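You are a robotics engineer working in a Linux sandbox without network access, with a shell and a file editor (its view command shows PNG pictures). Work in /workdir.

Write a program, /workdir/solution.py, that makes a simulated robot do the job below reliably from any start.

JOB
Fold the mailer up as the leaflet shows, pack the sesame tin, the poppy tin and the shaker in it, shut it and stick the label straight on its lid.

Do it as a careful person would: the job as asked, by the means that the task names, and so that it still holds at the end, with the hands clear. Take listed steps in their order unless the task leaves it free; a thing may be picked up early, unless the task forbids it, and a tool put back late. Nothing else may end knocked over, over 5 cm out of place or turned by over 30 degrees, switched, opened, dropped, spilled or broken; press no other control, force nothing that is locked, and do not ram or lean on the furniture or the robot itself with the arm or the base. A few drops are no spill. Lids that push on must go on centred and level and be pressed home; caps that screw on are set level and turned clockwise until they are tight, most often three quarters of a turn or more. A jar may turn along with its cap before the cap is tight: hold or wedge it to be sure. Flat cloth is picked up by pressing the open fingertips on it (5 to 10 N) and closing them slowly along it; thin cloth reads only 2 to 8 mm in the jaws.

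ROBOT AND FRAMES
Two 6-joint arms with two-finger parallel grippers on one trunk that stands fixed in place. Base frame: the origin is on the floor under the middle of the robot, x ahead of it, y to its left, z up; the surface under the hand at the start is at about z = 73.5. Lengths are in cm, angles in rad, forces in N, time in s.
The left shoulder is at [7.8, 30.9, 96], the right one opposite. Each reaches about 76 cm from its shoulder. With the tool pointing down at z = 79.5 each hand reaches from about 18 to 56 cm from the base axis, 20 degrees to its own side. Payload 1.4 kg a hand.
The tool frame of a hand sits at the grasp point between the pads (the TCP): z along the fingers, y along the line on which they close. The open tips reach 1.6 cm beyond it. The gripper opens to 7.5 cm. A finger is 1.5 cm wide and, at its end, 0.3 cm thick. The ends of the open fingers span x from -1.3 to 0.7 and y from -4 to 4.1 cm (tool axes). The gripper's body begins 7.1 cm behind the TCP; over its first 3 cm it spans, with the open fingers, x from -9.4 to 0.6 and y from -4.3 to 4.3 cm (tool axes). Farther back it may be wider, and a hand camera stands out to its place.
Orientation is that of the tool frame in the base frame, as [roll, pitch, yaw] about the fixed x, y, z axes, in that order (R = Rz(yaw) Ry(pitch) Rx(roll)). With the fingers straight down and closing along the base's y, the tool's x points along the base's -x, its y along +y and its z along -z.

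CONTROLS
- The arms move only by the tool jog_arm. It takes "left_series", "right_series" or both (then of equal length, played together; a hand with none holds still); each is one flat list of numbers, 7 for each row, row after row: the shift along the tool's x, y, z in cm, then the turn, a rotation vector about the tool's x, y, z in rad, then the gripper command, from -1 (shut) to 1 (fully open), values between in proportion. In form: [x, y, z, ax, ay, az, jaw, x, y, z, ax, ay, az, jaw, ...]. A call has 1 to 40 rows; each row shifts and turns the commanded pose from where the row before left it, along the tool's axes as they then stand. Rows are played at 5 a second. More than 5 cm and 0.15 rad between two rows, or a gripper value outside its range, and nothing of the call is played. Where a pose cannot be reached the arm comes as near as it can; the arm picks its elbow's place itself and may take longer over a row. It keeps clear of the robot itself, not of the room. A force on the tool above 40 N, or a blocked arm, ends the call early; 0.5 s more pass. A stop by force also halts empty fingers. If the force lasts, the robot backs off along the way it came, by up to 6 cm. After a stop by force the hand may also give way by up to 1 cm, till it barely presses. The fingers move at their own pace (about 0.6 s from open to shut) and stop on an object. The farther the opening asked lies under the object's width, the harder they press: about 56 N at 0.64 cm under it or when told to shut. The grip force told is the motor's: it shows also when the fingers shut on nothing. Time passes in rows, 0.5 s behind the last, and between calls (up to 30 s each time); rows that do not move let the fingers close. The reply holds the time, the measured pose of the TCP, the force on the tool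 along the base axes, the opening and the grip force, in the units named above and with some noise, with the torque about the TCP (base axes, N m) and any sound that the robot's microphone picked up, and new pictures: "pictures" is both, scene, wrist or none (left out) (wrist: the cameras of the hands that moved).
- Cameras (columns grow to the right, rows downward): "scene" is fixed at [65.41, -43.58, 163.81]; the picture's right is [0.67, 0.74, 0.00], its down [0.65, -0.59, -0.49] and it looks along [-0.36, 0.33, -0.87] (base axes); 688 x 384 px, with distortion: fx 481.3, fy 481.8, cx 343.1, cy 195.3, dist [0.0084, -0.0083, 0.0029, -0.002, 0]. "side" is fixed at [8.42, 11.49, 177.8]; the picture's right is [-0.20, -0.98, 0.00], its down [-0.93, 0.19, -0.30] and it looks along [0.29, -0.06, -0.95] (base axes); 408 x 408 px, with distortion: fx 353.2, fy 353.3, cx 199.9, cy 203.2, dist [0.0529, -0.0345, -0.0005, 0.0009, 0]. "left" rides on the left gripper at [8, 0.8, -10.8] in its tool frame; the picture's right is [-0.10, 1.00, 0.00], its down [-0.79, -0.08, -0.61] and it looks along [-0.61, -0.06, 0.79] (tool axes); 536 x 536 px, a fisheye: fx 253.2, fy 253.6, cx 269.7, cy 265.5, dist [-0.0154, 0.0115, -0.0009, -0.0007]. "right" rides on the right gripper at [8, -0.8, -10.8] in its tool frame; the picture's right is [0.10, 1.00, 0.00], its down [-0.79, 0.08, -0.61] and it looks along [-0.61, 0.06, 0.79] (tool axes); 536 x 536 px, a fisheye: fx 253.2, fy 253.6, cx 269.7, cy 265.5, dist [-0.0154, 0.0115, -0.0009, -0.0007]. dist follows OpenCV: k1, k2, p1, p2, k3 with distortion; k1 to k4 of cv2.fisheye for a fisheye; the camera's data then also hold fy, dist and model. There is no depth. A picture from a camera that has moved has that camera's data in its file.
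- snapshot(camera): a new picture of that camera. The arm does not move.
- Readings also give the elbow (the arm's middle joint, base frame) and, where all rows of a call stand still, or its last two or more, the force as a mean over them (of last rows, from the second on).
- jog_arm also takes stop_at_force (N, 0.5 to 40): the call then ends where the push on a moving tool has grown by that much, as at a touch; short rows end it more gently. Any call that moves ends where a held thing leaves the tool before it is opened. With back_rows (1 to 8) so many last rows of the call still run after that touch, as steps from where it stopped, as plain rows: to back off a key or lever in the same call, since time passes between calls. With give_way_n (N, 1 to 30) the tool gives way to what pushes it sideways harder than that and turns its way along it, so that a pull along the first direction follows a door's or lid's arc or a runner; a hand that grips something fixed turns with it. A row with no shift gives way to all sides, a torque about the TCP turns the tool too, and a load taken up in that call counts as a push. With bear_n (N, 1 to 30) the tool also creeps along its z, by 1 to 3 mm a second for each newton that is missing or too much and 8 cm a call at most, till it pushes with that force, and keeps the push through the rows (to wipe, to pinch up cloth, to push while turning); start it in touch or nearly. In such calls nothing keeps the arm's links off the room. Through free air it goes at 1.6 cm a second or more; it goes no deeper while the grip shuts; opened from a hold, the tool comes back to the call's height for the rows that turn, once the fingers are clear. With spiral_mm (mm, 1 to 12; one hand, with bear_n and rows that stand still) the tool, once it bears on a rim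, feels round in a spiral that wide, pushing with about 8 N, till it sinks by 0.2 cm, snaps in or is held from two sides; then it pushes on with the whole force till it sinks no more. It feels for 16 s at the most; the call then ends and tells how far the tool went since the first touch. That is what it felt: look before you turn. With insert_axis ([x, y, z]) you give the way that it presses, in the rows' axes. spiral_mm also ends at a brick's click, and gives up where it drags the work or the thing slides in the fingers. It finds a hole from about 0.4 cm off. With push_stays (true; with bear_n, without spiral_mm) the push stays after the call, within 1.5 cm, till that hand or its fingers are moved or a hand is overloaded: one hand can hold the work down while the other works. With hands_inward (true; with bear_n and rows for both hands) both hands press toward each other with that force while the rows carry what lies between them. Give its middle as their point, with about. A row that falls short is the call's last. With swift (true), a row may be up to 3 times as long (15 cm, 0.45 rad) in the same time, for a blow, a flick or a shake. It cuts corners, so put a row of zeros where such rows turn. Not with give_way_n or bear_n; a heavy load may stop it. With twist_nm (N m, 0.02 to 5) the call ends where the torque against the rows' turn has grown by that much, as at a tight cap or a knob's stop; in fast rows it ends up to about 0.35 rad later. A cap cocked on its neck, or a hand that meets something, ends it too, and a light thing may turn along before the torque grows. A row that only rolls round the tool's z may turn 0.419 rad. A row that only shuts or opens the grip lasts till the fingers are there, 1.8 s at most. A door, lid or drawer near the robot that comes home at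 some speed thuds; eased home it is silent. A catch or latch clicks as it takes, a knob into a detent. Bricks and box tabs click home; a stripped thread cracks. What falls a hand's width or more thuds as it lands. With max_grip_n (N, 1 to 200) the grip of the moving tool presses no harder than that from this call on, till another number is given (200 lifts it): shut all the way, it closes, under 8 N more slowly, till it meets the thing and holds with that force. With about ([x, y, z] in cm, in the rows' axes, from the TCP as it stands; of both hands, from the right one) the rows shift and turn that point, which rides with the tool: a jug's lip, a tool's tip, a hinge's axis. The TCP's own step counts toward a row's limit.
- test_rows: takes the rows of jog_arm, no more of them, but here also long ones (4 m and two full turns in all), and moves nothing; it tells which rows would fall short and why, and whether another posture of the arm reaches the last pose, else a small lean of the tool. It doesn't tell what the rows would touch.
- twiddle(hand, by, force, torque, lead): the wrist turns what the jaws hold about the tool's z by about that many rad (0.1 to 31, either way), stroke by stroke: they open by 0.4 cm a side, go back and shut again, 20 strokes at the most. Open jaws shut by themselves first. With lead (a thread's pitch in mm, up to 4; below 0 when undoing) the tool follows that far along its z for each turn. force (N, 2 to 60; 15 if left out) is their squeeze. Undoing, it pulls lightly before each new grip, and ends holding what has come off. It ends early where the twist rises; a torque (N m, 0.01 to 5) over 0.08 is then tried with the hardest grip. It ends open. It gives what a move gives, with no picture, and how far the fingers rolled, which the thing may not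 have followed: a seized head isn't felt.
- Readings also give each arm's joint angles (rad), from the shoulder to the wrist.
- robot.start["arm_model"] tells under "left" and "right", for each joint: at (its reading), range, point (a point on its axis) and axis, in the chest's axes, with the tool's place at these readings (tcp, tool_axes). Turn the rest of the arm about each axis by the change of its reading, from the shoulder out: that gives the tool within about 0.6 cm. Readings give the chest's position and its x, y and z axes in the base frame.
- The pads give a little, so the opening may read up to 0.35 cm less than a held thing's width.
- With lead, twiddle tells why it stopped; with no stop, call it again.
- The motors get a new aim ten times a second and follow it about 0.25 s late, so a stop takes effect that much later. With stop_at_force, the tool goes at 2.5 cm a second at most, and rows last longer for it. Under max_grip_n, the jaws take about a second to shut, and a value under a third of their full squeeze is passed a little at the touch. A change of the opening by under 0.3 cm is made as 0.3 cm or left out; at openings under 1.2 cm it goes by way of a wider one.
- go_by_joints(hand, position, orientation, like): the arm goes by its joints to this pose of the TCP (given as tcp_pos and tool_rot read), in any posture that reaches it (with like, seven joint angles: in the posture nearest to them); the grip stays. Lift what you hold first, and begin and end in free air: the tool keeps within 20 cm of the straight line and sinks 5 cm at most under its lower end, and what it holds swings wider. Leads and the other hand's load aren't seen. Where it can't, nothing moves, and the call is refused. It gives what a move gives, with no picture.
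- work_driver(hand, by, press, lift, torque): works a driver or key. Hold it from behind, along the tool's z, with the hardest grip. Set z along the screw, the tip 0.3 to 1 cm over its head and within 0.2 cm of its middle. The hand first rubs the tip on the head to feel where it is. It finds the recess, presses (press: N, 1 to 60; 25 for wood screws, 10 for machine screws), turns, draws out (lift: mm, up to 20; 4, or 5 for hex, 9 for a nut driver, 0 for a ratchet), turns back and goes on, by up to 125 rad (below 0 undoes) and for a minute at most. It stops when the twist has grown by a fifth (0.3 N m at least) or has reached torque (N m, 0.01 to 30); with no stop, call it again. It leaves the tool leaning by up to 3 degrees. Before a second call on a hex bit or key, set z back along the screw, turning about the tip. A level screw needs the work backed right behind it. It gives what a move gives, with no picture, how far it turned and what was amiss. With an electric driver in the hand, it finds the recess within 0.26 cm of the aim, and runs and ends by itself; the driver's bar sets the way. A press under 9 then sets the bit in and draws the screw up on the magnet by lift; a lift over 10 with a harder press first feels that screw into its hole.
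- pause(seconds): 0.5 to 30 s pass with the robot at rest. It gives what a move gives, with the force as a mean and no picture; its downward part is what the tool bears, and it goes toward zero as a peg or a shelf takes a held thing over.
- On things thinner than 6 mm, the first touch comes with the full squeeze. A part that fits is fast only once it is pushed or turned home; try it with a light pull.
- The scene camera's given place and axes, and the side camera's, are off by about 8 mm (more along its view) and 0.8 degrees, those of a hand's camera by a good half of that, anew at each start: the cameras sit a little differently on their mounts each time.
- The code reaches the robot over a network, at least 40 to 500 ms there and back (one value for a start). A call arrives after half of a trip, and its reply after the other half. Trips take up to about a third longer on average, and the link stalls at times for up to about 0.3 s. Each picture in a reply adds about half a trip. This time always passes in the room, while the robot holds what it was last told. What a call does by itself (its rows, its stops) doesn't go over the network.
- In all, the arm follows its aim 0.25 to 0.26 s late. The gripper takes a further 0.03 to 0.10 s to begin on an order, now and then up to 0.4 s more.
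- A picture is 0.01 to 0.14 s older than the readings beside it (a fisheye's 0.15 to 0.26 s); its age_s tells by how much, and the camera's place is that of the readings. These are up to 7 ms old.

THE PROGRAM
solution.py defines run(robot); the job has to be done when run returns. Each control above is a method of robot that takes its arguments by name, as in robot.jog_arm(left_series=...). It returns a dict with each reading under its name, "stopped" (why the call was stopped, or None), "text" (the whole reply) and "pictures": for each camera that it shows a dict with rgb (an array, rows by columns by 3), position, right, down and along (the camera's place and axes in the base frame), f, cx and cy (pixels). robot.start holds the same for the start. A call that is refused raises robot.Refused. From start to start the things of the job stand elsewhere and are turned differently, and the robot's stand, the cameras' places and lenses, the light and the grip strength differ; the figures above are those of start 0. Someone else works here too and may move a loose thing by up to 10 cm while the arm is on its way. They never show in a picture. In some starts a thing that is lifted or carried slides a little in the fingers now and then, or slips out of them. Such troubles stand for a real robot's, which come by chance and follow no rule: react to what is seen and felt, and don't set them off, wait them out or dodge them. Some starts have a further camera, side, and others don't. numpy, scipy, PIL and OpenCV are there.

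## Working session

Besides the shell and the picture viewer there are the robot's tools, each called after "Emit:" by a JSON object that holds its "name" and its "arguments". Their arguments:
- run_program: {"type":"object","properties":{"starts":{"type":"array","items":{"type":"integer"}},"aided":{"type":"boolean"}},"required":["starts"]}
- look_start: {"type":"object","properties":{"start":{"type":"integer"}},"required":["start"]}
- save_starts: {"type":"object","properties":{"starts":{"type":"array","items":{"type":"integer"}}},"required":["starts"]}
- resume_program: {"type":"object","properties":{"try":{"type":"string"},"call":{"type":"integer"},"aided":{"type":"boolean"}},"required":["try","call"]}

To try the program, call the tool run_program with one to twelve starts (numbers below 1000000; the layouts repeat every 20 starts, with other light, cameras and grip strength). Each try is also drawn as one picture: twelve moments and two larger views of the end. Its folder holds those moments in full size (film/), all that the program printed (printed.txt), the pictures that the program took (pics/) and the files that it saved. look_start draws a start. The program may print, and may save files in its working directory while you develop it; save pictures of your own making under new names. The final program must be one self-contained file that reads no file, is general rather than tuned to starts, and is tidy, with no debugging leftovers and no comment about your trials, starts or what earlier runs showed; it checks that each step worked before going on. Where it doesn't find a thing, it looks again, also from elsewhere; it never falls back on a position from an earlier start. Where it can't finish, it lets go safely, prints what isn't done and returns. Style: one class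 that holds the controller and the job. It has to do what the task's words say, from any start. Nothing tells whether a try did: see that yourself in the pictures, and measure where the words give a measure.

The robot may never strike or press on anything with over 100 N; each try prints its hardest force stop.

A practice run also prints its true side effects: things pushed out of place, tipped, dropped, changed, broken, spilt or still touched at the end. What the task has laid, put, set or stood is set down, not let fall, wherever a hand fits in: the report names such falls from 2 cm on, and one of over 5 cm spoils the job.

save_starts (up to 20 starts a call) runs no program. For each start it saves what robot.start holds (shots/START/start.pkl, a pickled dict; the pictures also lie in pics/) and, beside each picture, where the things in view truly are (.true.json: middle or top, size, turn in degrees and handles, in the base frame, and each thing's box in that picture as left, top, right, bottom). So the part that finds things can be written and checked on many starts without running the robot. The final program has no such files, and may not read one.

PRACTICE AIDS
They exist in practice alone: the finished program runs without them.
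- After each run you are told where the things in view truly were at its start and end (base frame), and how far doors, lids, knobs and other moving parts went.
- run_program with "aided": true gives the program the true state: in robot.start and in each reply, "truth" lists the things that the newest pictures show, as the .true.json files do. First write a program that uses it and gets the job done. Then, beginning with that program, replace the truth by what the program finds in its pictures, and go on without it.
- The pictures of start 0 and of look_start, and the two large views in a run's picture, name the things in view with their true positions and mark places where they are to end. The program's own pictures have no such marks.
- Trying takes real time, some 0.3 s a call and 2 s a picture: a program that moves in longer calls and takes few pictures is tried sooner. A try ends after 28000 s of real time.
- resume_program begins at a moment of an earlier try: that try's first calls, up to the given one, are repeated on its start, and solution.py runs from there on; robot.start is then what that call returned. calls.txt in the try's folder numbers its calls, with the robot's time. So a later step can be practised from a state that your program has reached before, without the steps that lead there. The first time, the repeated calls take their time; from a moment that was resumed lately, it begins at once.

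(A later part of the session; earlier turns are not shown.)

Emit:
{"name": "run_program", "arguments": {"starts": [83,91,90,84,82,86,87,88,89,92,94,97], "aided": true}}

```text
start 83: the program ran to its end; ended at 608 s after 134 calls; force stops 0; side effects: none; picture: runs/072_start83/film.png
truly, at the start (base frame, cm): mailer middle [28.7, -6.7, 73.6], turned -89.0 degrees; sesame tin middle [53.0, 17.8, 74.7], turned 170.0 degrees; mailer inside top [29.1, -6.7, 73.8], turned -89.0 degrees; poppy tin middle [34.6, 28.9, 74.7], turned 106.0 degrees; shaker middle [47.1, 31.3, 75.2], turned 161.0 degrees; label middle [49.4, -38.8, 81.0], turned -71.0 degrees; mailer back wall middle [37.3, -6.6, 73.6], turned to -0.0 degrees (shut 90.0, open 0.0); mailer right back ear middle [37.4, -19.5, 73.6], turned to 0.0 degrees (shut 90.0, open 0.0); mailer right outer wall middle [29.0, -20.5, 73.6], turned to 0.0 degrees (shut 90.0, open 0.0); mailer right wall top middle [29.1, -23.7, 73.6], turned to 0.0 degrees (shut 90.0, open 0.0); mailer front wall middle [20.2, -6.9, 73.6], turned to -0.0 degrees (shut 90.0, open 0.0); mailer lid middle [45.6, -6.4, 73.6], turned to -0.0 degrees (shut 90.0, open 0.0); mailer right front ear middle [20.6, -19.9, 73.6], turned to -0.0 degrees (shut 90.0, open 0.0); mailer right lid wing middle [46.0, -18.2, 73.6], turned to 0.0 degrees (shut 90.0, open 0.0); mailer right inner wall middle [29.1, -26.9, 73.6], turned to 0.0 degrees (shut 90.0, open 0.0); mailer left back ear middle [36.9, 6.4, 73.6], turned to 0.0 degrees (shut 90.0, open 0.0)
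truly, at the end (base frame, cm): mailer middle [37.9, 8.7, 77.6], turned -84.0 degrees; sesame tin middle [53.7, 49.8, 74.7], turned -154.0 degrees; mailer inside top [38.3, 8.8, 77.4], turned -84.0 degrees; poppy tin middle [32.5, 49.1, 74.7], turned 143.0 degrees; shaker middle [43.4, 49.6, 75.2], turned -174.0 degrees; label middle [49.4, -38.8, 81.0], turned -71.0 degrees; mailer left wall top middle [39.7, 23.5, 81.1], turned to 31.0 degrees (shut 90.0, open 0.0); mailer left inner wall middle [41.0, 21.1, 82.2], turned to 71.2 degrees (shut 90.0, open 0.0); mailer left front ear middle [36.3, 19.1, 82.2], turned to 89.8 degrees (shut 90.0, open 0.0); mailer right inner wall middle [42.0, -10.7, 79.6], turned to -0.1 degrees (shut 90.0, open 0.0); mailer right front ear middle [38.7, -2.0, 82.3], turned to 84.3 degrees (shut 90.0, open 0.0); mailer right wall top middle [41.0, -7.7, 78.9], turned to 0.1 degrees (shut 90.0, open 0.0); mailer left outer wall middle [38.1, 21.5, 79.2], turned to 51.4 degrees (shut 90.0, open 0.0); mailer right outer wall middle [40.0, -4.7, 78.2], turned to 17.7 degrees (shut 90.0, open 0.0); mailer left back ear middle [43.5, 20.1, 76.1], turned to 85.4 degrees (shut 90.0, open 0.0); mailer right back ear middle [45.9, -1.6, 76.1], turned to 74.6 degrees (shut 90.0, open 0.0)
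truly, parts that move: mailer back wall turns from 90 (shut) to 0 (open) degrees: -0 at the start, -0 to 92.4 on the way, 91 at the end; mailer right back ear turns from 90 (shut) to 0 (open) degrees: 0 at the start, 0 to 98.6 on the way, 74.6 at the end; mailer right outer wall turns from 90 (shut) to 0 (open) degrees: 0 at the start, 0 to 22.4 on the way, 17.7 at the end; mailer right wall top turns from 90 (shut) to 0 (open) degrees: 0 at the start, 0 to 0.3 on the way, 0.1 at the end; mailer front wall turns from 90 (shut) to 0 (open) degrees: -0 at the start, -0 to 154.2 on the way, 82.5 at the end; mailer lid turns from 90 (shut) to 0 (open) degrees: -0 at the start, -0.9 to -0 on the way, -0.7 at the end; mailer right front ear turns from 90 (shut) to 0 (open) degrees: -0 at the start, -46.8 to 172.1 on the way, 84.3 at the end; mailer right lid wing turns from 90 (shut) to 0 (open) degrees: 0 at the start, 0 to 1.3 on the way, 1.2 at the end
While trying to roll the left side wall: the tabs didn't click
While trying to roll the left side wall: the mailer doesn't lie as it should
While trying to roll the left side wall: the mailer doesn't lie as it should
While trying to roll the left side wall: the tabs didn't click
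While trying to roll the left side wall: the tabs didn't click

start 91: the program ran to its end; ended at 945 s after 221 calls; force stops 0; side effects: none; picture: runs/072_start91/film.png
truly, at the start (base frame, cm): mailer middle [24.5, 4.5, 73.6], turned -80.0 degrees; sesame tin middle [56.9, 20.1, 74.7], turned 72.0 degrees; mailer inside top [24.9, 4.5, 73.8], turned -80.0 degrees; poppy tin middle [43.6, 28.6, 74.7], turned 134.0 degrees; shaker middle [30.6, 40.0, 75.2], turned -170.0 degrees; label middle [38.5, -21.4, 81.0], turned -128.0 degrees; mailer right outer wall middle [26.8, -9.1, 73.6], turned to 0.0 degrees (shut 90.0, open 0.0); mailer right wall top middle [27.3, -12.3, 73.6], turned to 0.0 degrees (shut 90.0, open 0.0); mailer right back ear middle [34.9, -6.9, 73.6], turned to 0.0 degrees (shut 90.0, open 0.0); mailer right inner wall middle [27.8, -15.4, 73.6], turned to 0.0 degrees (shut 90.0, open 0.0); mailer right front ear middle [18.3, -9.7, 73.6], turned to -0.0 degrees (shut 90.0, open 0.0); mailer back wall middle [32.9, 5.9, 73.6], turned to -0.0 degrees (shut 90.0, open 0.0); mailer front wall middle [16.1, 3.0, 73.6], turned to -0.0 degrees (shut 90.0, open 0.0); mailer left inner wall middle [21.1, 24.3, 73.6], turned to 0.0 degrees (shut 90.0, open 0.0); mailer right lid wing middle [43.2, -4.4, 73.6], turned to 0.0 degrees (shut 90.0, open 0.0); mailer left back ear middle [30.6, 18.7, 73.6], turned to 0.0 degrees (shut 90.0, open 0.0)
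truly, at the end (base frame, cm): mailer middle [37.8, 9.4, 73.6], turned -85.0 degrees; sesame tin middle [39.3, 2.9, 75.0], turned -6.0 degrees; mailer inside top [38.2, 9.4, 73.8], turned -85.0 degrees; poppy tin middle [38.5, 10.0, 75.0], turned 51.0 degrees; shaker middle [37.4, 16.0, 75.5], turned 81.0 degrees; label middle [37.8, -20.6, 81.0], turned -117.0 degrees; mailer right lid wing middle [38.3, -0.2, 80.9], turned to 93.8 degrees (shut 90.0, open 0.0); mailer left lid wing middle [36.7, 18.7, 80.9], turned to 98.1 degrees (shut 90.0, open 0.0); mailer left wall top middle [36.9, 19.9, 79.5], turned to 83.7 degrees (shut 90.0, open 0.0); mailer right wall top middle [38.7, -1.1, 79.5], turned to 83.6 degrees (shut 90.0, open 0.0); mailer right front ear middle [35.6, -1.4, 76.4], turned to 89.8 degrees (shut 90.0, open 0.0); mailer left outer wall middle [36.8, 20.2, 76.6], turned to 89.6 degrees (shut 90.0, open 0.0); mailer right outer wall middle [38.7, -1.4, 76.6], turned to 89.6 degrees (shut 90.0, open 0.0); mailer left inner wall middle [36.9, 19.5, 76.7], turned to 95.5 degrees (shut 90.0, open 0.0); mailer right inner wall middle [38.7, -0.7, 76.7], turned to 95.7 degrees (shut 90.0, open 0.0); mailer left back ear middle [39.9, 20.1, 76.4], turned to 89.5 degrees (shut 90.0, open 0.0)
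truly, parts that move: mailer right outer wall turns from 90 (shut) to 0 (open) degrees: 0 at the start, 0 to 90 on the way, 89.6 at the end; mailer right wall top turns from 90 (shut) to 0 (open) degrees: 0 at the start, 0 to 96.9 on the way, 83.6 at the end; mailer right back ear turns from 90 (shut) to 0 (open) degrees: 0 at the start, 0 to 93.2 on the way, 89.5 at the end; mailer right inner wall turns from 90 (shut) to 0 (open) degrees: 0 at the start, 0 to 111 on the way, 95.7 at the end; mailer right front ear turns from 90 (shut) to 0 (open) degrees: -0 at the start, -47.7 to 172.1 on the way, 89.8 at the end; mailer back wall turns from 90 (shut) to 0 (open) degrees: -0 at the start, -0 to 92.4 on the way, 91.2 at the end; mailer front wall turns from 90 (shut) to 0 (open) degrees: -0 at the start, -0 to 154.4 on the way, 90.9 at the end; mailer left inner wall turns from 90 (shut) to 0 (open) degrees: 0 at the start, 0 to 109.5 on the way, 95.5 at the end
While trying to crease the lid: the tuck flap didn't fold

start 90: the program ran to its end; ended at 805 s after 167 calls; force stops 1, the hardest at 40 N; side effects: none; picture: runs/072_start90/film.png
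truly, at the start (base frame, cm): mailer middle [35.1, -11.0, 73.6], turned -76.0 degrees; sesame tin middle [51.0, 29.3, 74.7], turned -170.0 degrees; mailer inside top [35.5, -10.9, 73.8], turned -76.0 degrees; poppy tin middle [57.1, 15.7, 74.7], turned 38.0 degrees; shaker middle [40.4, 22.3, 75.2], turned -137.0 degrees; label middle [35.4, -40.6, 81.0], turned -105.0 degrees; mailer front wall middle [26.8, -13.1, 73.6], turned to 0.0 degrees (shut 90.0, open 0.0); mailer right front ear middle [30.1, -25.6, 73.6], turned to -0.0 degrees (shut 90.0, open 0.0); mailer right outer wall middle [38.5, -24.3, 73.6], turned to 0.0 degrees (shut 90.0, open 0.0); mailer right wall top middle [39.3, -27.4, 73.6], turned to 0.0 degrees (shut 90.0, open 0.0); mailer back wall middle [43.4, -8.9, 73.6], turned to -0.0 degrees (shut 90.0, open 0.0); mailer left front ear middle [23.8, -0.5, 73.6], turned to -0.0 degrees (shut 90.0, open 0.0); mailer right inner wall middle [40.1, -30.5, 73.6], turned to 0.0 degrees (shut 90.0, open 0.0); mailer right back ear middle [46.5, -21.5, 73.6], turned to 0.0 degrees (shut 90.0, open 0.0); mailer left outer wall middle [31.7, 2.4, 73.6], turned to 0.0 degrees (shut 90.0, open 0.0); mailer left wall top middle [31.0, 5.5, 73.6], turned to 0.0 degrees (shut 90.0, open 0.0)
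truly, at the end (base frame, cm): mailer middle [44.4, 5.6, 73.6], turned -63.0 degrees; sesame tin middle [48.7, 0.3, 75.0], turned 126.0 degrees; mailer inside top [44.8, 5.8, 73.8], turned -63.0 degrees; poppy tin middle [45.2, 6.3, 75.0], turned -9.0 degrees; shaker middle [42.1, 10.7, 75.5], turned 175.0 degrees; label middle [45.4, 3.3, 79.4], turned -63.0 degrees; mailer left wall top middle [39.7, 15.0, 79.5], turned to 82.0 degrees (shut 90.0, open 0.0); mailer left back ear middle [42.5, 16.4, 76.4], turned to 89.5 degrees (shut 90.0, open 0.0); mailer right front ear middle [46.3, -5.2, 76.4], turned to 89.9 degrees (shut 90.0, open 0.0); mailer left outer wall middle [39.6, 15.3, 76.6], turned to 89.6 degrees (shut 90.0, open 0.0); mailer right wall top middle [49.2, -3.8, 79.5], turned to 81.9 degrees (shut 90.0, open 0.0); mailer left inner wall middle [39.9, 14.7, 76.7], turned to 97.3 degrees (shut 90.0, open 0.0); mailer left lid wing middle [40.4, 13.9, 77.1], turned to 103.2 degrees (shut 90.0, open 0.0); mailer left front ear middle [36.9, 13.5, 76.4], turned to 89.6 degrees (shut 90.0, open 0.0); mailer right outer wall middle [49.3, -4.1, 76.6], turned to 89.6 degrees (shut 90.0, open 0.0); mailer right lid wing middle [48.8, -2.9, 77.1], turned to 93.2 degrees (shut 90.0, open 0.0)
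truly, parts that move: mailer front wall turns from 90 (shut) to 0 (open) degrees: 0 at the start, 0 to 154.1 on the way, 89.4 at the end; mailer right front ear turns from 90 (shut) to 0 (open) degrees: -0 at the start, -46.5 to 172.1 on the way, 89.9 at the end; mailer right outer wall turns from 90 (shut) to 0 (open) degrees: 0 at the start, 0 to 90 on the way, 89.6 at the end; mailer right wall top turns from 90 (shut) to 0 (open) degrees: 0 at the start, 0 to 92 on the way, 81.9 at the end; mailer back wall turns from 90 (shut) to 0 (open) degrees: -0 at the start, -0 to 92.4 on the way, 91 at the end; mailer left front ear turns from 90 (shut) to 0 (open) degrees: -0 at the start, -46.5 to 172.1 on the way, 89.6 at the end; mailer right inner wall turns from 90 (shut) to 0 (open) degrees: 0 at the start, 0 to 110.6 on the way, 97.4 at the end; mailer right back ear turns from 90 (shut) to 0 (open) degrees: 0 at the start, 0 to 91.3 on the way, 89.5 at the end
While trying to stand back: stopped in row 10 (left hand): the force on the tool passed its limit at 40 N (the readings are from after the stop); the commanded pose is now the measured one

start 84: the program ran to its end; ended at 741 s after 156 calls; force stops 0; side effects: none; picture: runs/072_start84/film.png
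truly, at the start (base frame, cm): mailer middle [26.8, 7.2, 73.6], turned -90.0 degrees; sesame tin middle [35.5, 43.1, 74.7], turned -73.0 degrees; mailer inside top [27.2, 7.2, 73.8], turned -90.0 degrees; poppy tin middle [33.3, 35.1, 74.7], turned 82.0 degrees; shaker middle [46.5, 34.9, 75.2], turned 67.0 degrees; label middle [34.9, -31.7, 81.0], turned -63.0 degrees; mailer right outer wall middle [26.8, -6.6, 73.6], turned to 0.0 degrees (shut 90.0, open 0.0); mailer right wall top middle [26.8, -9.8, 73.6], turned to 0.0 degrees (shut 90.0, open 0.0); mailer right back ear middle [35.2, -5.8, 73.6], turned to 0.0 degrees (shut 90.0, open 0.0); mailer right front ear middle [18.4, -5.8, 73.6], turned to -0.0 degrees (shut 90.0, open 0.0); mailer right inner wall middle [26.8, -13.0, 73.6], turned to 0.0 degrees (shut 90.0, open 0.0); mailer back wall middle [35.4, 7.2, 73.6], turned to -0.0 degrees (shut 90.0, open 0.0); mailer front wall middle [18.3, 7.2, 73.6], turned to 0.0 degrees (shut 90.0, open 0.0); mailer left inner wall middle [26.9, 27.4, 73.6], turned to 0.0 degrees (shut 90.0, open 0.0); mailer left wall top middle [26.9, 24.2, 73.6], turned to 0.0 degrees (shut 90.0, open 0.0); mailer left back ear middle [35.3, 20.2, 73.6], turned to 0.0 degrees (shut 90.0, open 0.0)
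truly, at the end (base frame, cm): mailer middle [44.5, 5.6, 73.6], turned -63.0 degrees; sesame tin middle [48.1, 1.1, 75.0], turned -162.0 degrees; poppy tin middle [45.2, 6.9, 75.0], turned 19.0 degrees; shaker middle [42.1, 11.5, 75.5], turned 0.0 degrees; label middle [45.9, 3.3, 79.4], turned -63.0 degrees; mailer left wall top middle [39.8, 15.0, 79.5], turned to 82.8 degrees (shut 90.0, open 0.0); mailer left back ear middle [42.6, 16.4, 76.4], turned to 89.5 degrees (shut 90.0, open 0.0); mailer left outer wall middle [39.6, 15.3, 76.6], turned to 89.6 degrees (shut 90.0, open 0.0); mailer right front ear middle [46.3, -5.2, 76.4], turned to 89.5 degrees (shut 90.0, open 0.0); mailer right wall top middle [49.2, -3.8, 79.5], turned to 84.1 degrees (shut 90.0, open 0.0); mailer left inner wall middle [39.9, 14.7, 76.7], turned to 96.5 degrees (shut 90.0, open 0.0); mailer left lid wing middle [40.4, 14.0, 77.1], turned to 100.5 degrees (shut 90.0, open 0.0); mailer left front ear middle [36.9, 13.6, 76.4], turned to 89.5 degrees (shut 90.0, open 0.0); mailer right outer wall middle [49.4, -4.1, 76.6], turned to 89.5 degrees (shut 90.0, open 0.0); mailer right inner wall middle [49.0, -3.5, 76.7], turned to 95.1 degrees (shut 90.0, open 0.0); mailer right lid wing middle [48.7, -2.7, 77.1], turned to 100.6 degrees (shut 90.0, open 0.0)
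truly, parts that move: mailer right outer wall turns from 90 (shut) to 0 (open) degrees: 0 at the start, 0 to 89.9 on the way, 89.5 at the end; mailer right wall top turns from 90 (shut) to 0 (open) degrees: 0 at the start, 0 to 84.7 on the way, 84.1 at the end; mailer right back ear turns from 90 (shut) to 0 (open) degrees: 0 at the start, 0 to 91.2 on the way, 89.5 at the end; mailer right front ear turns from 90 (shut) to 0 (open) degrees: -0 at the start, -55 to 172.1 on the way, 89.5 at the end; mailer right inner wall turns from 90 (shut) to 0 (open) degrees: 0 at the start, 0 to 108.2 on the way, 95.1 at the end; mailer back wall turns from 90 (shut) to 0 (open) degrees: -0 at the start, -0.1 to 92.4 on the way, 91 at the end; mailer front wall turns from 90 (shut) to 0 (open) degrees: 0 at the start, 0 to 156.7 on the way, 89.4 at the end; mailer left inner wall turns from 90 (shut) to 0 (open) degrees: 0 at the start, 0 to 105.8 on the way, 96.5 at the end
While trying to set the poppy tin aside: the poppy tin has moved

start 82: the program ran to its end; ended at 277 s after 72 calls; force stops 0; side effects: gift box front is still touched; picture: runs/072_start82/film.png
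truly, at the start (base frame, cm): mailer middle [41.0, -12.2, 73.6], turned -61.0 degrees; sesame tin middle [65.4, 16.0, 74.7], turned 112.0 degrees; mailer inside top [41.4, -12.0, 73.8], turned -61.0 degrees; poppy tin middle [49.6, 25.2, 74.7], turned -139.0 degrees; shaker middle [59.8, 31.4, 75.2], turned -37.0 degrees; label middle [39.8, -41.1, 81.0], turned -62.0 degrees; mailer front wall middle [33.6, -16.3, 73.6], turned to 0.0 degrees (shut 90.0, open 0.0); mailer right front ear middle [40.0, -27.6, 73.6], turned to -0.0 degrees (shut 90.0, open 0.0); mailer right outer wall middle [47.7, -24.2, 73.6], turned to 0.0 degrees (shut 90.0, open 0.0); mailer left front ear middle [27.4, -4.9, 73.6], turned to -0.0 degrees (shut 90.0, open 0.0); mailer back wall middle [48.5, -8.1, 73.6], turned to -0.0 degrees (shut 90.0, open 0.0); mailer right wall top middle [49.3, -27.1, 73.6], turned to 0.0 degrees (shut 90.0, open 0.0); mailer left outer wall middle [34.4, -0.2, 73.6], turned to 0.0 degrees (shut 90.0, open 0.0); mailer right back ear middle [54.7, -19.5, 73.6], turned to 0.0 degrees (shut 90.0, open 0.0); label feeder middle [43.2, -39.3, 77.2], turned -62.0 degrees; mailer right inner wall middle [50.8, -29.9, 73.6], turned to 0.0 degrees (shut 90.0, open 0.0)
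truly, at the end (base frame, cm): mailer middle [33.5, 3.6, 75.6], turned -87.0 degrees; sesame tin middle [32.8, 49.5, 74.7], turned 162.0 degrees; mailer inside top [34.0, 3.6, 75.6], turned -87.0 degrees; poppy tin middle [43.3, 49.3, 74.7], turned -108.0 degrees; shaker middle [54.3, 49.6, 75.2], turned -18.0 degrees; label middle [39.8, -41.1, 81.0], turned -62.0 degrees; mailer left outer wall middle [32.9, 17.3, 75.6], turned to 0.6 degrees (shut 90.0, open 0.0); mailer left front ear middle [26.4, 16.2, 79.9], turned to -0.2 degrees (shut 90.0, open 0.0); mailer left wall top middle [32.7, 20.5, 75.6], turned to 0.4 degrees (shut 90.0, open 0.0); mailer left back ear middle [40.1, 14.3, 77.0], turned to 91.3 degrees (shut 90.0, open 0.0); mailer left inner wall middle [32.6, 23.7, 75.7], turned to 0.1 degrees (shut 90.0, open 0.0); mailer front wall middle [27.0, 3.2, 80.0], turned to 45.0 degrees (shut 90.0, open 0.0); mailer right front ear middle [27.6, -9.7, 79.9], turned to -0.5 degrees (shut 90.0, open 0.0); mailer right inner wall middle [34.5, -16.6, 75.6], turned to -0.0 degrees (shut 90.0, open 0.0); mailer back wall middle [41.6, 4.0, 74.7], turned to 39.8 degrees (shut 90.0, open 0.0); mailer right wall top middle [34.4, -13.4, 75.6], turned to 0.2 degrees (shut 90.0, open 0.0)
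truly, parts that move: mailer front wall turns from 90 (shut) to 0 (open) degrees: 0 at the start, 0 to 45.3 on the way, 45 at the end; mailer right front ear turns from 90 (shut) to 0 (open) degrees: -0 at the start, -0.6 to 0.1 on the way, -0.5 at the end; mailer right outer wall turns from 90 (shut) to 0 (open) degrees: 0 at the start, 0 to 0.2 on the way, 0.2 at the end; mailer left front ear turns from 90 (shut) to 0 (open) degrees: -0 at the start, -0.2 to 0.5 on the way, -0.2 at the end; mailer back wall turns from 90 (shut) to 0 (open) degrees: -0 at the start, -0 to 88.4 on the way, 39.8 at the end; mailer right wall top turns from 90 (shut) to 0 (open) degrees: 0 at the start, 0 to 0.3 on the way, 0.2 at the end; mailer left outer wall turns from 90 (shut) to 0 (open) degrees: 0 at the start, 0 to 0.8 on the way, 0.6 at the end; mailer right back ear turns from 90 (shut) to 0 (open) degrees: 0 at the start, 0 to 91.1 on the way, 90.7 at the end
While trying to raise the walls: the back ear slipped
While trying to stand back: a pose was out of reach
While trying to stand back: a pose was out of reach
While trying to stand back: a pose was out of reach

start 86: the program ran to its end; ended at 893 s after 189 calls; force stops 1, the hardest at 40 N; side effects: none; picture: runs/072_start86/film.png
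truly, at the start (base frame, cm): mailer middle [22.5, 0.3, 73.6], turned -87.0 degrees; sesame tin middle [51.1, 24.9, 74.7], turned 3.0 degrees; mailer inside top [22.9, 0.3, 73.8], turned -87.0 degrees; poppy tin middle [40.0, 24.0, 74.7], turned 164.0 degrees; shaker middle [36.5, 38.8, 75.2], turned 117.0 degrees; label middle [32.5, -34.8, 81.0], turned -61.0 degrees; mailer back wall middle [31.0, 0.8, 73.6], turned to -0.0 degrees (shut 90.0, open 0.0); mailer right back ear middle [31.6, -12.2, 73.6], turned to 0.0 degrees (shut 90.0, open 0.0); mailer right outer wall middle [23.2, -13.4, 73.6], turned to 0.0 degrees (shut 90.0, open 0.0); mailer lid middle [39.4, 1.2, 73.6], turned to -0.0 degrees (shut 90.0, open 0.0); mailer right wall top middle [23.4, -16.7, 73.6], turned to 0.0 degrees (shut 90.0, open 0.0); mailer front wall middle [14.0, -0.1, 73.6], turned to -0.0 degrees (shut 90.0, open 0.0); mailer right lid wing middle [40.1, -10.6, 73.6], turned to 0.0 degrees (shut 90.0, open 0.0); mailer right front ear middle [14.8, -13.1, 73.6], turned to -0.0 degrees (shut 90.0, open 0.0); mailer right inner wall middle [23.6, -19.8, 73.6], turned to 0.0 degrees (shut 90.0, open 0.0); mailer left back ear middle [30.2, 13.7, 73.6], turned to 0.0 degrees (shut 90.0, open 0.0)
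truly, at the end (base frame, cm): mailer middle [44.4, 5.5, 73.6], turned -63.0 degrees; sesame tin middle [48.3, 0.8, 75.0], turned -54.0 degrees; mailer inside top [44.7, 5.7, 73.8], turned -63.0 degrees; poppy tin middle [45.2, 6.2, 75.0], turned 110.0 degrees; shaker middle [42.1, 11.0, 75.5], turned 36.0 degrees; label middle [45.7, 3.3, 79.4], turned -63.0 degrees; mailer left wall top middle [39.6, 14.9, 79.5], turned to 83.4 degrees (shut 90.0, open 0.0); mailer left back ear middle [42.4, 16.3, 76.4], turned to 89.5 degrees (shut 90.0, open 0.0); mailer left outer wall middle [39.4, 15.2, 76.6], turned to 89.6 degrees (shut 90.0, open 0.0); mailer right front ear middle [46.3, -5.3, 76.4], turned to 89.9 degrees (shut 90.0, open 0.0); mailer right wall top middle [49.2, -3.9, 79.5], turned to 84.5 degrees (shut 90.0, open 0.0); mailer left inner wall middle [39.8, 14.5, 76.7], turned to 95.8 degrees (shut 90.0, open 0.0); mailer left lid wing middle [40.2, 13.7, 77.1], turned to 103.2 degrees (shut 90.0, open 0.0); mailer right outer wall middle [49.3, -4.2, 76.6], turned to 89.6 degrees (shut 90.0, open 0.0); mailer right inner wall middle [49.0, -3.5, 76.7], turned to 94.8 degrees (shut 90.0, open 0.0); mailer right lid wing middle [48.7, -2.8, 77.1], turned to 100.9 degrees (shut 90.0, open 0.0)
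truly, parts that move: mailer back wall turns from 90 (shut) to 0 (open) degrees: -0 at the start, -0 to 92.4 on the way, 91 at the end; mailer right back ear turns from 90 (shut) to 0 (open) degrees: 0 at the start, 0 to 91.5 on the way, 89.5 at the end; mailer right outer wall turns from 90 (shut) to 0 (open) degrees: 0 at the start, 0 to 90 on the way, 89.6 at the end; mailer lid turns from 90 (shut) to 0 (open) degrees: -0 at the start, -0.6 to 91.5 on the way, 91.4 at the end; mailer right wall top turns from 90 (shut) to 0 (open) degrees: 0 at the start, 0 to 89.7 on the way, 84.5 at the end; mailer front wall turns from 90 (shut) to 0 (open) degrees: -0 at the start, -0 to 153.5 on the way, 89.4 at the end; mailer right lid wing turns from 90 (shut) to 0 (open) degrees: 0 at the start, 0 to 172 on the way, 100.9 at the end; mailer right front ear turns from 90 (shut) to 0 (open) degrees: -0 at the start, -44.8 to 172.1 on the way, 89.9 at the end
While trying to crease the lid: the tuck flap didn't fold
While trying to shut the lid: stopped in row 10 (right hand): the force on the tool passed its limit at 40 N (the readings are from after the stop); the commanded pose is now the measured one

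start 87: the program ran to its end; ended at 794 s after 168 calls; force stops 0; side effects: none; picture: runs/072_start87/film.png
truly, at the start (base frame, cm): mailer middle [28.1, -4.4, 73.6], turned -114.0 degrees; sesame tin middle [63.5, 10.9, 74.7], turned 111.0 degrees; mailer inside top [28.4, -4.5, 73.8], turned -114.0 degrees; poppy tin middle [34.5, 29.2, 74.7], turned 3.0 degrees; shaker middle [50.5, 25.3, 75.2], turned 51.0 degrees; label middle [47.5, -36.8, 81.0], turned -83.0 degrees; mailer left front ear middle [25.5, 10.9, 73.6], turned to -0.0 degrees (shut 90.0, open 0.0); mailer left inner wall middle [36.1, 14.1, 73.6], turned to 0.0 degrees (shut 90.0, open 0.0); mailer left wall top middle [34.9, 11.2, 73.6], turned to 0.0 degrees (shut 90.0, open 0.0); mailer left outer wall middle [33.6, 8.2, 73.6], turned to 0.0 degrees (shut 90.0, open 0.0); mailer right outer wall middle [22.6, -17.0, 73.6], turned to 0.0 degrees (shut 90.0, open 0.0); mailer front wall middle [20.2, -1.0, 73.6], turned to 0.0 degrees (shut 90.0, open 0.0); mailer back wall middle [35.9, -7.8, 73.6], turned to -0.0 degrees (shut 90.0, open 0.0); mailer right front ear middle [15.2, -12.9, 73.6], turned to -0.0 degrees (shut 90.0, open 0.0); mailer right wall top middle [21.3, -19.9, 73.6], turned to 0.0 degrees (shut 90.0, open 0.0); mailer right back ear middle [30.6, -19.6, 73.6], turned to 0.0 degrees (shut 90.0, open 0.0)
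truly, at the end (base frame, cm): mailer middle [43.6, 5.7, 73.6], turned -61.0 degrees; sesame tin middle [47.7, 0.4, 75.0], turned 68.0 degrees; mailer inside top [44.0, 5.9, 73.8], turned -61.0 degrees; shaker middle [41.6, 11.1, 75.5], turned -5.0 degrees; label middle [44.7, 3.6, 79.4], turned -61.0 degrees; mailer left wall top middle [38.6, 14.9, 79.5], turned to 83.4 degrees (shut 90.0, open 0.0); mailer left back ear middle [41.3, 16.4, 76.4], turned to 89.5 degrees (shut 90.0, open 0.0); mailer left outer wall middle [38.4, 15.2, 76.6], turned to 89.6 degrees (shut 90.0, open 0.0); mailer left inner wall middle [38.8, 14.6, 76.7], turned to 95.8 degrees (shut 90.0, open 0.0); mailer left lid wing middle [39.3, 13.8, 77.1], turned to 103.1 degrees (shut 90.0, open 0.0); mailer right front ear middle [45.8, -5.0, 76.4], turned to 89.9 degrees (shut 90.0, open 0.0); mailer right wall top middle [48.6, -3.5, 79.5], turned to 82.9 degrees (shut 90.0, open 0.0); mailer left front ear middle [35.8, 13.4, 76.4], turned to 89.5 degrees (shut 90.0, open 0.0); mailer right outer wall middle [48.8, -3.8, 76.6], turned to 89.6 degrees (shut 90.0, open 0.0); mailer right inner wall middle [48.4, -3.2, 76.7], turned to 96.4 degrees (shut 90.0, open 0.0); mailer front wall middle [38.6, 3.0, 76.5], turned to 89.4 degrees (shut 90.0, open 0.0)
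truly, parts that move: mailer left front ear turns from 90 (shut) to 0 (open) degrees: -0 at the start, -50.2 to 172.1 on the way, 89.5 at the end; mailer left inner wall turns from 90 (shut) to 0 (open) degrees: 0 at the start, 0 to 108.6 on the way, 95.8 at the end; mailer left wall top turns from 90 (shut) to 0 (open) degrees: 0 at the start, 0 to 83.7 on the way, 83.4 at the end; mailer left outer wall turns from 90 (shut) to 0 (open) degrees: 0 at the start, 0 to 90.1 on the way, 89.6 at the end; mailer right outer wall turns from 90 (shut) to 0 (open) degrees: 0 at the start, 0 to 90 on the way, 89.6 at the end; mailer front wall turns from 90 (shut) to 0 (open) degrees: 0 at the start, 0 to 155.2 on the way, 89.4 at the end; mailer back wall turns from 90 (shut) to 0 (open) degrees: -0 at the start, -0 to 92.4 on the way, 91 at the end; mailer right front ear turns from 90 (shut) to 0 (open) degrees: -0 at the start, -50.2 to 172.1 on the way, 89.9 at the end

start 88: the program ran to its end; ended at 794 s after 163 calls; force stops 0; side effects: none; picture: runs/072_start88/film.png
truly, at the start (base frame, cm): mailer middle [32.3, 1.7, 73.6], turned -110.0 degrees; sesame tin middle [34.6, 33.0, 74.7], turned 116.0 degrees; mailer inside top [32.7, 1.6, 73.8], turned -110.0 degrees; poppy tin middle [53.1, 24.3, 74.7], turned -133.0 degrees; shaker middle [46.4, 34.4, 75.2], turned 132.0 degrees; label middle [42.8, -35.0, 81.0], turned -120.0 degrees; mailer right outer wall middle [27.6, -11.2, 73.6], turned to 0.0 degrees (shut 90.0, open 0.0); mailer right front ear middle [19.9, -7.6, 73.6], turned to -0.0 degrees (shut 90.0, open 0.0); mailer right wall top middle [26.5, -14.3, 73.6], turned to 0.0 degrees (shut 90.0, open 0.0); mailer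 front wall middle [24.3, 4.6, 73.6], turned to 0.0 degrees (shut 90.0, open 0.0); mailer right inner wall middle [25.4, -17.2, 73.6], turned to 0.0 degrees (shut 90.0, open 0.0); mailer right back ear middle [35.8, -13.4, 73.6], turned to 0.0 degrees (shut 90.0, open 0.0); mailer back wall middle [40.3, -1.2, 73.6], turned to -0.0 degrees (shut 90.0, open 0.0); mailer left front ear middle [28.8, 16.8, 73.6], turned to -0.0 degrees (shut 90.0, open 0.0); mailer left inner wall middle [39.2, 20.7, 73.6], turned to 0.0 degrees (shut 90.0, open 0.0); mailer left wall top middle [38.1, 17.7, 73.6], turned to 0.0 degrees (shut 90.0, open 0.0)
truly, at the end (base frame, cm): mailer middle [44.6, 5.3, 73.6], turned -63.0 degrees; sesame tin middle [48.5, 0.4, 75.0], turned 49.0 degrees; mailer inside top [45.0, 5.5, 73.8], turned -63.0 degrees; poppy tin middle [45.7, 5.6, 75.0], turned 171.0 degrees; label middle [45.6, 3.5, 79.4], turned -64.0 degrees; mailer left wall top middle [39.8, 14.6, 79.5], turned to 82.5 degrees (shut 90.0, open 0.0); mailer left back ear middle [42.5, 16.1, 76.4], turned to 89.5 degrees (shut 90.0, open 0.0); mailer left outer wall middle [39.6, 14.9, 76.6], turned to 89.6 degrees (shut 90.0, open 0.0); mailer right wall top middle [49.5, -4.0, 79.5], turned to 83.1 degrees (shut 90.0, open 0.0); mailer right front ear middle [46.6, -5.5, 76.4], turned to 89.5 degrees (shut 90.0, open 0.0); mailer left inner wall middle [39.9, 14.3, 76.7], turned to 96.8 degrees (shut 90.0, open 0.0); mailer left lid wing middle [40.4, 13.5, 77.1], turned to 103.2 degrees (shut 90.0, open 0.0); mailer left front ear middle [36.9, 13.1, 76.4], turned to 89.8 degrees (shut 90.0, open 0.0); mailer right outer wall middle [49.6, -4.3, 76.6], turned to 89.6 degrees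 (shut 90.0, open 0.0); mailer right lid wing middle [49.0, -3.0, 77.1], turned to 98.8 degrees (shut 90.0, open 0.0); mailer right inner wall middle [49.3, -3.7, 76.7], turned to 96.2 degrees (shut 90.0, open 0.0)
truly, parts that move: mailer right outer wall turns from 90 (shut) to 0 (open) degrees: 0 at the start, 0 to 90 on the way, 89.6 at the end; mailer right front ear turns from 90 (shut) to 0 (open) degrees: -0 at the start, -50.9 to 172 on the way, 89.5 at the end; mailer right wall top turns from 90 (shut) to 0 (open) degrees: 0 at the start, 0 to 93.1 on the way, 83.1 at the end; mailer front wall turns from 90 (shut) to 0 (open) degrees: 0 at the start, 0 to 155.4 on the way, 89.4 at the end; mailer right inner wall turns from 90 (shut) to 0 (open) degrees: 0 at the start, 0 to 110.4 on the way, 96.2 at the end; mailer right back ear turns from 90 (shut) to 0 (open) degrees: 0 at the start, 0 to 91.3 on the way, 89.5 at the end; mailer back wall turns from 90 (shut) to 0 (open) degrees: -0 at the start, -0 to 92.4 on the way, 91 at the end; mailer left front ear turns from 90 (shut) to 0 (open) degrees: -0 at the start, -50.9 to 172.1 on the way, 89.8 at the end
While trying to set the shaker aside: the shaker has moved

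start 89: the program ran to its end; ended at 854 s after 179 calls; force stops 0; side effects: none; picture: runs/072_start89/film.png
truly, at the start (base frame, cm): mailer middle [29.0, -1.5, 73.6], turned -127.0 degrees; sesame tin middle [36.8, 38.8, 74.7], turned 52.0 degrees; mailer inside top [29.3, -1.8, 73.8], turned -127.0 degrees; poppy tin middle [51.8, 8.1, 74.7], turned 168.0 degrees; shaker middle [46.5, 31.3, 75.2], turned -143.0 degrees; label middle [33.7, -39.5, 81.0], turned -91.0 degrees; mailer back wall middle [35.8, -6.7, 73.6], turned to -0.0 degrees (shut 90.0, open 0.0); mailer right back ear middle [27.8, -17.0, 73.6], turned to 0.0 degrees (shut 90.0, open 0.0); mailer right outer wall middle [20.7, -12.5, 73.6], turned to 0.0 degrees (shut 90.0, open 0.0); mailer lid middle [42.5, -11.8, 73.6], turned to -0.0 degrees (shut 90.0, open 0.0); mailer right lid wing middle [35.4, -21.2, 73.6], turned to 0.0 degrees (shut 90.0, open 0.0); mailer front wall middle [22.2, 3.6, 73.6], turned to 0.0 degrees (shut 90.0, open 0.0); mailer right wall top middle [18.7, -15.1, 73.6], turned to 0.0 degrees (shut 90.0, open 0.0); mailer left back ear middle [43.5, 3.7, 73.6], turned to 0.0 degrees (shut 90.0, open 0.0); mailer right front ear middle [14.4, -6.8, 73.6], turned to -0.0 degrees (shut 90.0, open 0.0); mailer right inner wall middle [16.8, -17.6, 73.6], turned to 0.0 degrees (shut 90.0, open 0.0)
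truly, at the end (base frame, cm): mailer middle [44.4, 5.0, 73.6], turned -62.0 degrees; sesame tin middle [48.2, 0.8, 75.0], turned -26.0 degrees; mailer inside top [44.7, 5.2, 73.8], turned -62.0 degrees; poppy tin middle [45.6, 6.0, 75.0], turned 134.0 degrees; shaker middle [42.1, 11.0, 75.5], turned 152.0 degrees; label middle [45.8, 3.2, 79.4], turned -62.0 degrees; mailer left wall top middle [39.5, 14.3, 79.5], turned to 82.4 degrees (shut 90.0, open 0.0); mailer left back ear middle [42.2, 15.8, 76.4], turned to 89.5 degrees (shut 90.0, open 0.0); mailer right wall top middle [49.3, -4.3, 79.5], turned to 83.4 degrees (shut 90.0, open 0.0); mailer left outer wall middle [39.3, 14.6, 76.6], turned to 89.6 degrees (shut 90.0, open 0.0); mailer left inner wall middle [39.7, 14.0, 76.7], turned to 96.8 degrees (shut 90.0, open 0.0); mailer left lid wing middle [40.1, 13.3, 77.1], turned to 100.5 degrees (shut 90.0, open 0.0); mailer right outer wall middle [49.4, -4.6, 76.6], turned to 89.6 degrees (shut 90.0, open 0.0); mailer left front ear middle [36.7, 12.8, 76.4], turned to 89.6 degrees (shut 90.0, open 0.0); mailer right inner wall middle [49.1, -4.0, 76.7], turned to 95.8 degrees (shut 90.0, open 0.0); mailer right lid wing middle [48.7, -3.1, 77.1], turned to 102.6 degrees (shut 90.0, open 0.0)
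truly, parts that move: mailer back wall turns from 90 (shut) to 0 (open) degrees: -0 at the start, -0 to 92.4 on the way, 91 at the end; mailer right back ear turns from 90 (shut) to 0 (open) degrees: 0 at the start, -0.1 to 91.2 on the way, 89.5 at the end; mailer right outer wall turns from 90 (shut) to 0 (open) degrees: 0 at the start, 0 to 90.2 on the way, 89.6 at the end; mailer lid turns from 90 (shut) to 0 (open) degrees: -0 at the start, -0.5 to 91.4 on the way, 91.4 at the end; mailer right lid wing turns from 90 (shut) to 0 (open) degrees: 0 at the start, 0 to 172 on the way, 102.6 at the end; mailer front wall turns from 90 (shut) to 0 (open) degrees: 0 at the start, 0 to 153.1 on the way, 89.4 at the end; mailer right wall top turns from 90 (shut) to 0 (open) degrees: 0 at the start, 0 to 86.4 on the way, 83.4 at the end; mailer left back ear turns from 90 (shut) to 0 (open) degrees: 0 at the start, 0 to 91.2 on the way, 89.5 at the end
While trying to pack the poppy tin: the poppy tin has moved
While trying to crease the lid: stopped in row 2 (right hand): the arm was blocked; the commanded pose is now the measured one

start 92: the program ran to its end; ended at 901 s after 181 calls; force stops 0; side effects: none; picture: runs/072_start92/film.png
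truly, at the start (base frame, cm): mailer middle [32.6, -5.9, 73.6], turned -124.0 degrees; sesame tin middle [39.4, 32.4, 74.7], turned -75.0 degrees; mailer inside top [33.0, -6.1, 73.8], turned -124.0 degrees; poppy tin middle [51.8, 33.0, 74.7], turned 64.0 degrees; shaker middle [50.0, 16.5, 75.2], turned 139.0 degrees; label middle [50.9, -33.4, 81.0], turned -121.0 degrees; mailer back wall middle [39.8, -10.6, 73.6], turned to -0.0 degrees (shut 90.0, open 0.0); mailer right outer wall middle [25.0, -17.3, 73.6], turned to 0.0 degrees (shut 90.0, open 0.0); mailer front wall middle [25.5, -1.1, 73.6], turned to 0.0 degrees (shut 90.0, open 0.0); mailer right back ear middle [32.5, -21.3, 73.6], turned to 0.0 degrees (shut 90.0, open 0.0); mailer right wall top middle [23.3, -20.0, 73.6], turned to 0.0 degrees (shut 90.0, open 0.0); mailer right front ear middle [18.5, -12.0, 73.6], turned to -0.0 degrees (shut 90.0, open 0.0); mailer left front ear middle [32.8, 9.6, 73.6], turned to -0.0 degrees (shut 90.0, open 0.0); mailer right inner wall middle [21.5, -22.7, 73.6], turned to 0.0 degrees (shut 90.0, open 0.0); mailer lid middle [46.8, -15.2, 73.6], turned to -0.0 degrees (shut 90.0, open 0.0); mailer left inner wall middle [43.8, 10.9, 73.6], turned to 0.0 degrees (shut 90.0, open 0.0)
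truly, at the end (base frame, cm): mailer middle [42.0, 4.7, 73.6], turned -63.0 degrees; sesame tin middle [46.1, -0.3, 75.0], turned -141.0 degrees; mailer inside top [42.4, 4.8, 73.8], turned -63.0 degrees; poppy tin middle [43.4, 5.1, 75.0], turned -4.0 degrees; shaker middle [40.1, 11.0, 75.5], turned 35.0 degrees; label middle [43.2, 2.8, 79.4], turned -63.0 degrees; mailer left wall top middle [37.2, 14.0, 79.5], turned to 83.2 degrees (shut 90.0, open 0.0); mailer left back ear middle [39.9, 15.4, 76.4], turned to 89.5 degrees (shut 90.0, open 0.0); mailer left outer wall middle [37.0, 14.3, 76.6], turned to 89.6 degrees (shut 90.0, open 0.0); mailer right front ear middle [44.0, -6.1, 76.4], turned to 89.6 degrees (shut 90.0, open 0.0); mailer right wall top middle [46.9, -4.7, 79.5], turned to 84.3 degrees (shut 90.0, open 0.0); mailer left inner wall middle [37.4, 13.7, 76.7], turned to 96.0 degrees (shut 90.0, open 0.0); mailer left lid wing middle [37.8, 13.0, 77.1], turned to 99.9 degrees (shut 90.0, open 0.0); mailer left front ear middle [34.4, 12.5, 76.4], turned to 89.7 degrees (shut 90.0, open 0.0); mailer right outer wall middle [47.0, -5.0, 76.6], turned to 89.6 degrees (shut 90.0, open 0.0); mailer right lid wing middle [46.4, -3.7, 77.1], turned to 96.8 degrees (shut 90.0, open 0.0)
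truly, parts that move: mailer back wall turns from 90 (shut) to 0 (open) degrees: -0 at the start, -0 to 92.4 on the way, 91.1 at the end; mailer right outer wall turns from 90 (shut) to 0 (open) degrees: 0 at the start, 0 to 90.4 on the way, 89.6 at the end; mailer front wall turns from 90 (shut) to 0 (open) degrees: 0 at the start, 0 to 153.7 on the way, 89.3 at the end; mailer right back ear turns from 90 (shut) to 0 (open) degrees: 0 at the start, -0.1 to 91.2 on the way, 89.5 at the end; mailer right wall top turns from 90 (shut) to 0 (open) degrees: 0 at the start, 0 to 85.3 on the way, 84.3 at the end; mailer right front ear turns from 90 (shut) to 0 (open) degrees: -0 at the start, -45.3 to 172.1 on the way, 89.6 at the end; mailer left front ear turns from 90 (shut) to 0 (open) degrees: -0 at the start, -45.3 to 172.1 on the way, 89.7 at the end; mailer right inner wall turns from 90 (shut) to 0 (open) degrees: 0 at the start, 0 to 105.9 on the way, 94.9 at the end
While trying to pack the shaker: the shaker has moved

start 94: the program ran to its end; ended at 744 s after 161 calls; force stops 0; side effects: none; picture: runs/072_start94/film.png
truly, at the start (base frame, cm): mailer middle [24.1, 1.3, 73.6], turned -102.0 degrees; sesame tin middle [39.5, 25.3, 74.7], turned -103.0 degrees; mailer inside top [24.5, 1.2, 73.8], turned -102.0 degrees; poppy tin middle [42.7, 34.9, 74.7], turned 168.0 degrees; shaker middle [55.3, 33.0, 75.2], turned -76.0 degrees; label middle [36.8, -28.6, 81.0], turned -123.0 degrees; mailer back wall middle [32.5, -0.5, 73.6], turned to -0.0 degrees (shut 90.0, open 0.0); mailer right back ear middle [29.7, -13.2, 73.6], turned to 0.0 degrees (shut 90.0, open 0.0); mailer right outer wall middle [21.3, -12.2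, 73.6], turned to 0.0 degrees (shut 90.0, open 0.0); mailer lid middle [40.7, -2.2, 73.6], turned to -0.0 degrees (shut 90.0, open 0.0); mailer right wall top middle [20.6, -15.4, 73.6], turned to 0.0 degrees (shut 90.0, open 0.0); mailer front wall middle [15.7, 3.0, 73.6], turned to -0.0 degrees (shut 90.0, open 0.0); mailer right lid wing middle [38.4, -13.8, 73.6], turned to 0.0 degrees (shut 90.0, open 0.0); mailer left inner wall middle [28.2, 21.0, 73.6], turned to 0.0 degrees (shut 90.0, open 0.0); mailer right front ear middle [13.2, -9.7, 73.6], turned to -0.0 degrees (shut 90.0, open 0.0); mailer right inner wall middle [20.0, -18.5, 73.6], turned to 0.0 degrees (shut 90.0, open 0.0)
truly, at the end (base frame, cm): mailer middle [45.0, 5.4, 73.6], turned -64.0 degrees; sesame tin middle [48.6, 1.0, 75.0], turned -156.0 degrees; shaker middle [42.6, 11.2, 75.5], turned -145.0 degrees; label middle [46.1, 3.1, 79.4], turned -63.0 degrees; mailer left wall top middle [40.3, 14.8, 79.5], turned to 82.2 degrees (shut 90.0, open 0.0); mailer left back ear middle [43.1, 16.2, 76.4], turned to 89.5 degrees (shut 90.0, open 0.0); mailer right front ear middle [46.8, -5.5, 76.4], turned to 89.7 degrees (shut 90.0, open 0.0); mailer right wall top middle [49.7, -4.1, 79.5], turned to 84.0 degrees (shut 90.0, open 0.0); mailer left outer wall middle [40.2, 15.1, 76.6], turned to 89.6 degrees (shut 90.0, open 0.0); mailer left inner wall middle [40.5, 14.4, 76.7], turned to 97.0 degrees (shut 90.0, open 0.0); mailer left lid wing middle [40.9, 13.7, 77.1], turned to 102.4 degrees (shut 90.0, open 0.0); mailer left front ear middle [37.5, 13.3, 76.4], turned to 89.7 degrees (shut 90.0, open 0.0); mailer right outer wall middle [49.8, -4.4, 76.6], turned to 89.6 degrees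 (shut 90.0, open 0.0); mailer right inner wall middle [49.5, -3.7, 76.7], turned to 95.3 degrees (shut 90.0, open 0.0); label feeder middle [39.9, -30.7, 77.2], turned -123.0 degrees; mailer right back ear middle [52.5, -2.7, 76.4], turned to 89.5 degrees (shut 90.0, open 0.0)
truly, parts that move: mailer back wall turns from 90 (shut) to 0 (open) degrees: -0 at the start, -0 to 92.4 on the way, 91 at the end; mailer right back ear turns from 90 (shut) to 0 (open) degrees: 0 at the start, 0 to 91.2 on the way, 89.5 at the end; mailer right outer wall turns from 90 (shut) to 0 (open) degrees: 0 at the start, 0 to 90 on the way, 89.6 at the end; mailer lid turns from 90 (shut) to 0 (open) degrees: -0 at the start, -0.9 to 91.4 on the way, 91.4 at the end; mailer right wall top turns from 90 (shut) to 0 (open) degrees: 0 at the start, -0.1 to 90.3 on the way, 84 at the end; mailer front wall turns from 90 (shut) to 0 (open) degrees: -0 at the start, -0 to 152.6 on the way, 89.4 at the end; mailer right lid wing turns from 90 (shut) to 0 (open) degrees: 0 at the start, 0 to 172 on the way, 100.5 at the end; mailer left inner wall turns from 90 (shut) to 0 (open) degrees: 0 at the start, 0 to 110.7 on the way, 97 at the end

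start 97: the program ran to its end; ended at 771 s after 176 calls; force stops 0; side effects: none; picture: runs/072_start97/film.png
truly, at the start (base frame, cm): mailer middle [35.2, 12.8, 73.6], turned -79.0 degrees; sesame tin middle [66.7, 27.2, 74.7], turned -76.0 degrees; mailer inside top [35.6, 12.8, 73.8], turned -79.0 degrees; poppy tin middle [70.3, 38.1, 74.7], turned 177.0 degrees; shaker middle [47.2, 46.8, 75.2], turned 51.0 degrees; label middle [56.1, -16.1, 81.0], turned -64.0 degrees; mailer right front ear middle [29.5, -1.6, 73.6], turned to -0.0 degrees (shut 90.0, open 0.0); mailer right outer wall middle [37.9, -0.7, 73.6], turned to 0.0 degrees (shut 90.0, open 0.0); mailer front wall middle [26.8, 11.1, 73.6], turned to 0.0 degrees (shut 90.0, open 0.0); mailer right wall top middle [38.6, -3.9, 73.6], turned to 0.0 degrees (shut 90.0, open 0.0); mailer left wall top middle [31.8, 29.4, 73.6], turned to 0.0 degrees (shut 90.0, open 0.0); mailer left outer wall middle [32.5, 26.2, 73.6], turned to 0.0 degrees (shut 90.0, open 0.0); mailer left inner wall middle [31.2, 32.5, 73.6], turned to 0.0 degrees (shut 90.0, open 0.0); mailer left front ear middle [24.4, 23.8, 73.6], turned to -0.0 degrees (shut 90.0, open 0.0); mailer right inner wall middle [39.2, -7.0, 73.6], turned to 0.0 degrees (shut 90.0, open 0.0); mailer left back ear middle [40.9, 27.1, 73.6], turned to 0.0 degrees (shut 90.0, open 0.0)
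truly, at the end (base frame, cm): mailer middle [32.0, 6.2, 73.6], turned -89.0 degrees; sesame tin middle [33.3, -0.3, 75.0], turned -162.0 degrees; mailer inside top [32.4, 6.2, 73.8], turned -89.0 degrees; poppy tin middle [33.1, 5.7, 75.0], turned 79.0 degrees; shaker middle [32.7, 12.3, 75.5], turned -68.0 degrees; label middle [56.1, -16.1, 81.0], turned -64.0 degrees; mailer right lid wing middle [32.4, -3.3, 82.2], turned to 95.4 degrees (shut 90.0, open 0.0); mailer left lid wing middle [32.1, 15.4, 82.2], turned to 102.8 degrees (shut 90.0, open 0.0); mailer left wall top middle [31.8, 16.7, 79.5], turned to 83.1 degrees (shut 90.0, open 0.0); mailer right wall top middle [32.2, -4.3, 79.5], turned to 81.7 degrees (shut 90.0, open 0.0); mailer left outer wall middle [31.8, 17.0, 76.6], turned to 89.6 degrees (shut 90.0, open 0.0); mailer right outer wall middle [32.2, -4.7, 76.6], turned to 89.6 degrees (shut 90.0, open 0.0); mailer left inner wall middle [31.8, 16.3, 76.7], turned to 96.2 degrees (shut 90.0, open 0.0); mailer left back ear middle [34.9, 16.7, 76.4], turned to 89.5 degrees (shut 90.0, open 0.0); mailer right inner wall middle [32.2, -4.0, 76.7], turned to 97.5 degrees (shut 90.0, open 0.0); mailer right back ear middle [35.3, -4.3, 76.4], turned to 89.5 degrees (shut 90.0, open 0.0)
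truly, parts that move: mailer right front ear turns from 90 (shut) to 0 (open) degrees: -0 at the start, -43.2 to 172.1 on the way, 89.5 at the end; mailer right outer wall turns from 90 (shut) to 0 (open) degrees: 0 at the start, 0 to 90.2 on the way, 89.6 at the end; mailer front wall turns from 90 (shut) to 0 (open) degrees: 0 at the start, 0 to 153 on the way, 89.8 at the end; mailer right wall top turns from 90 (shut) to 0 (open) degrees: 0 at the start, 0 to 91.1 on the way, 81.7 at the end; mailer left wall top turns from 90 (shut) to 0 (open) degrees: 0 at the start, 0 to 98.7 on the way, 83.1 at the end; mailer left outer wall turns from 90 (shut) to 0 (open) degrees: 0 at the start, -0.1 to 90.4 on the way, 89.6 at the end; mailer left inner wall turns from 90 (shut) to 0 (open) degrees: 0 at the start, 0 to 104.2 on the way, 96.2 at the end; mailer left front ear turns from 90 (shut) to 0 (open) degrees: -0 at the start, -43.2 to 172.1 on the way, 89.6 at the end
While trying to shut the lid: the finger slid off the tuck flap
While trying to shut the lid: the finger slid off the tuck flap
While trying to shut the lid: the finger slid off the tuck flap
While trying to shut the lid: the finger slid off the tuck flap
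While trying to shut the lid: the finger slid off the tuck flap
```

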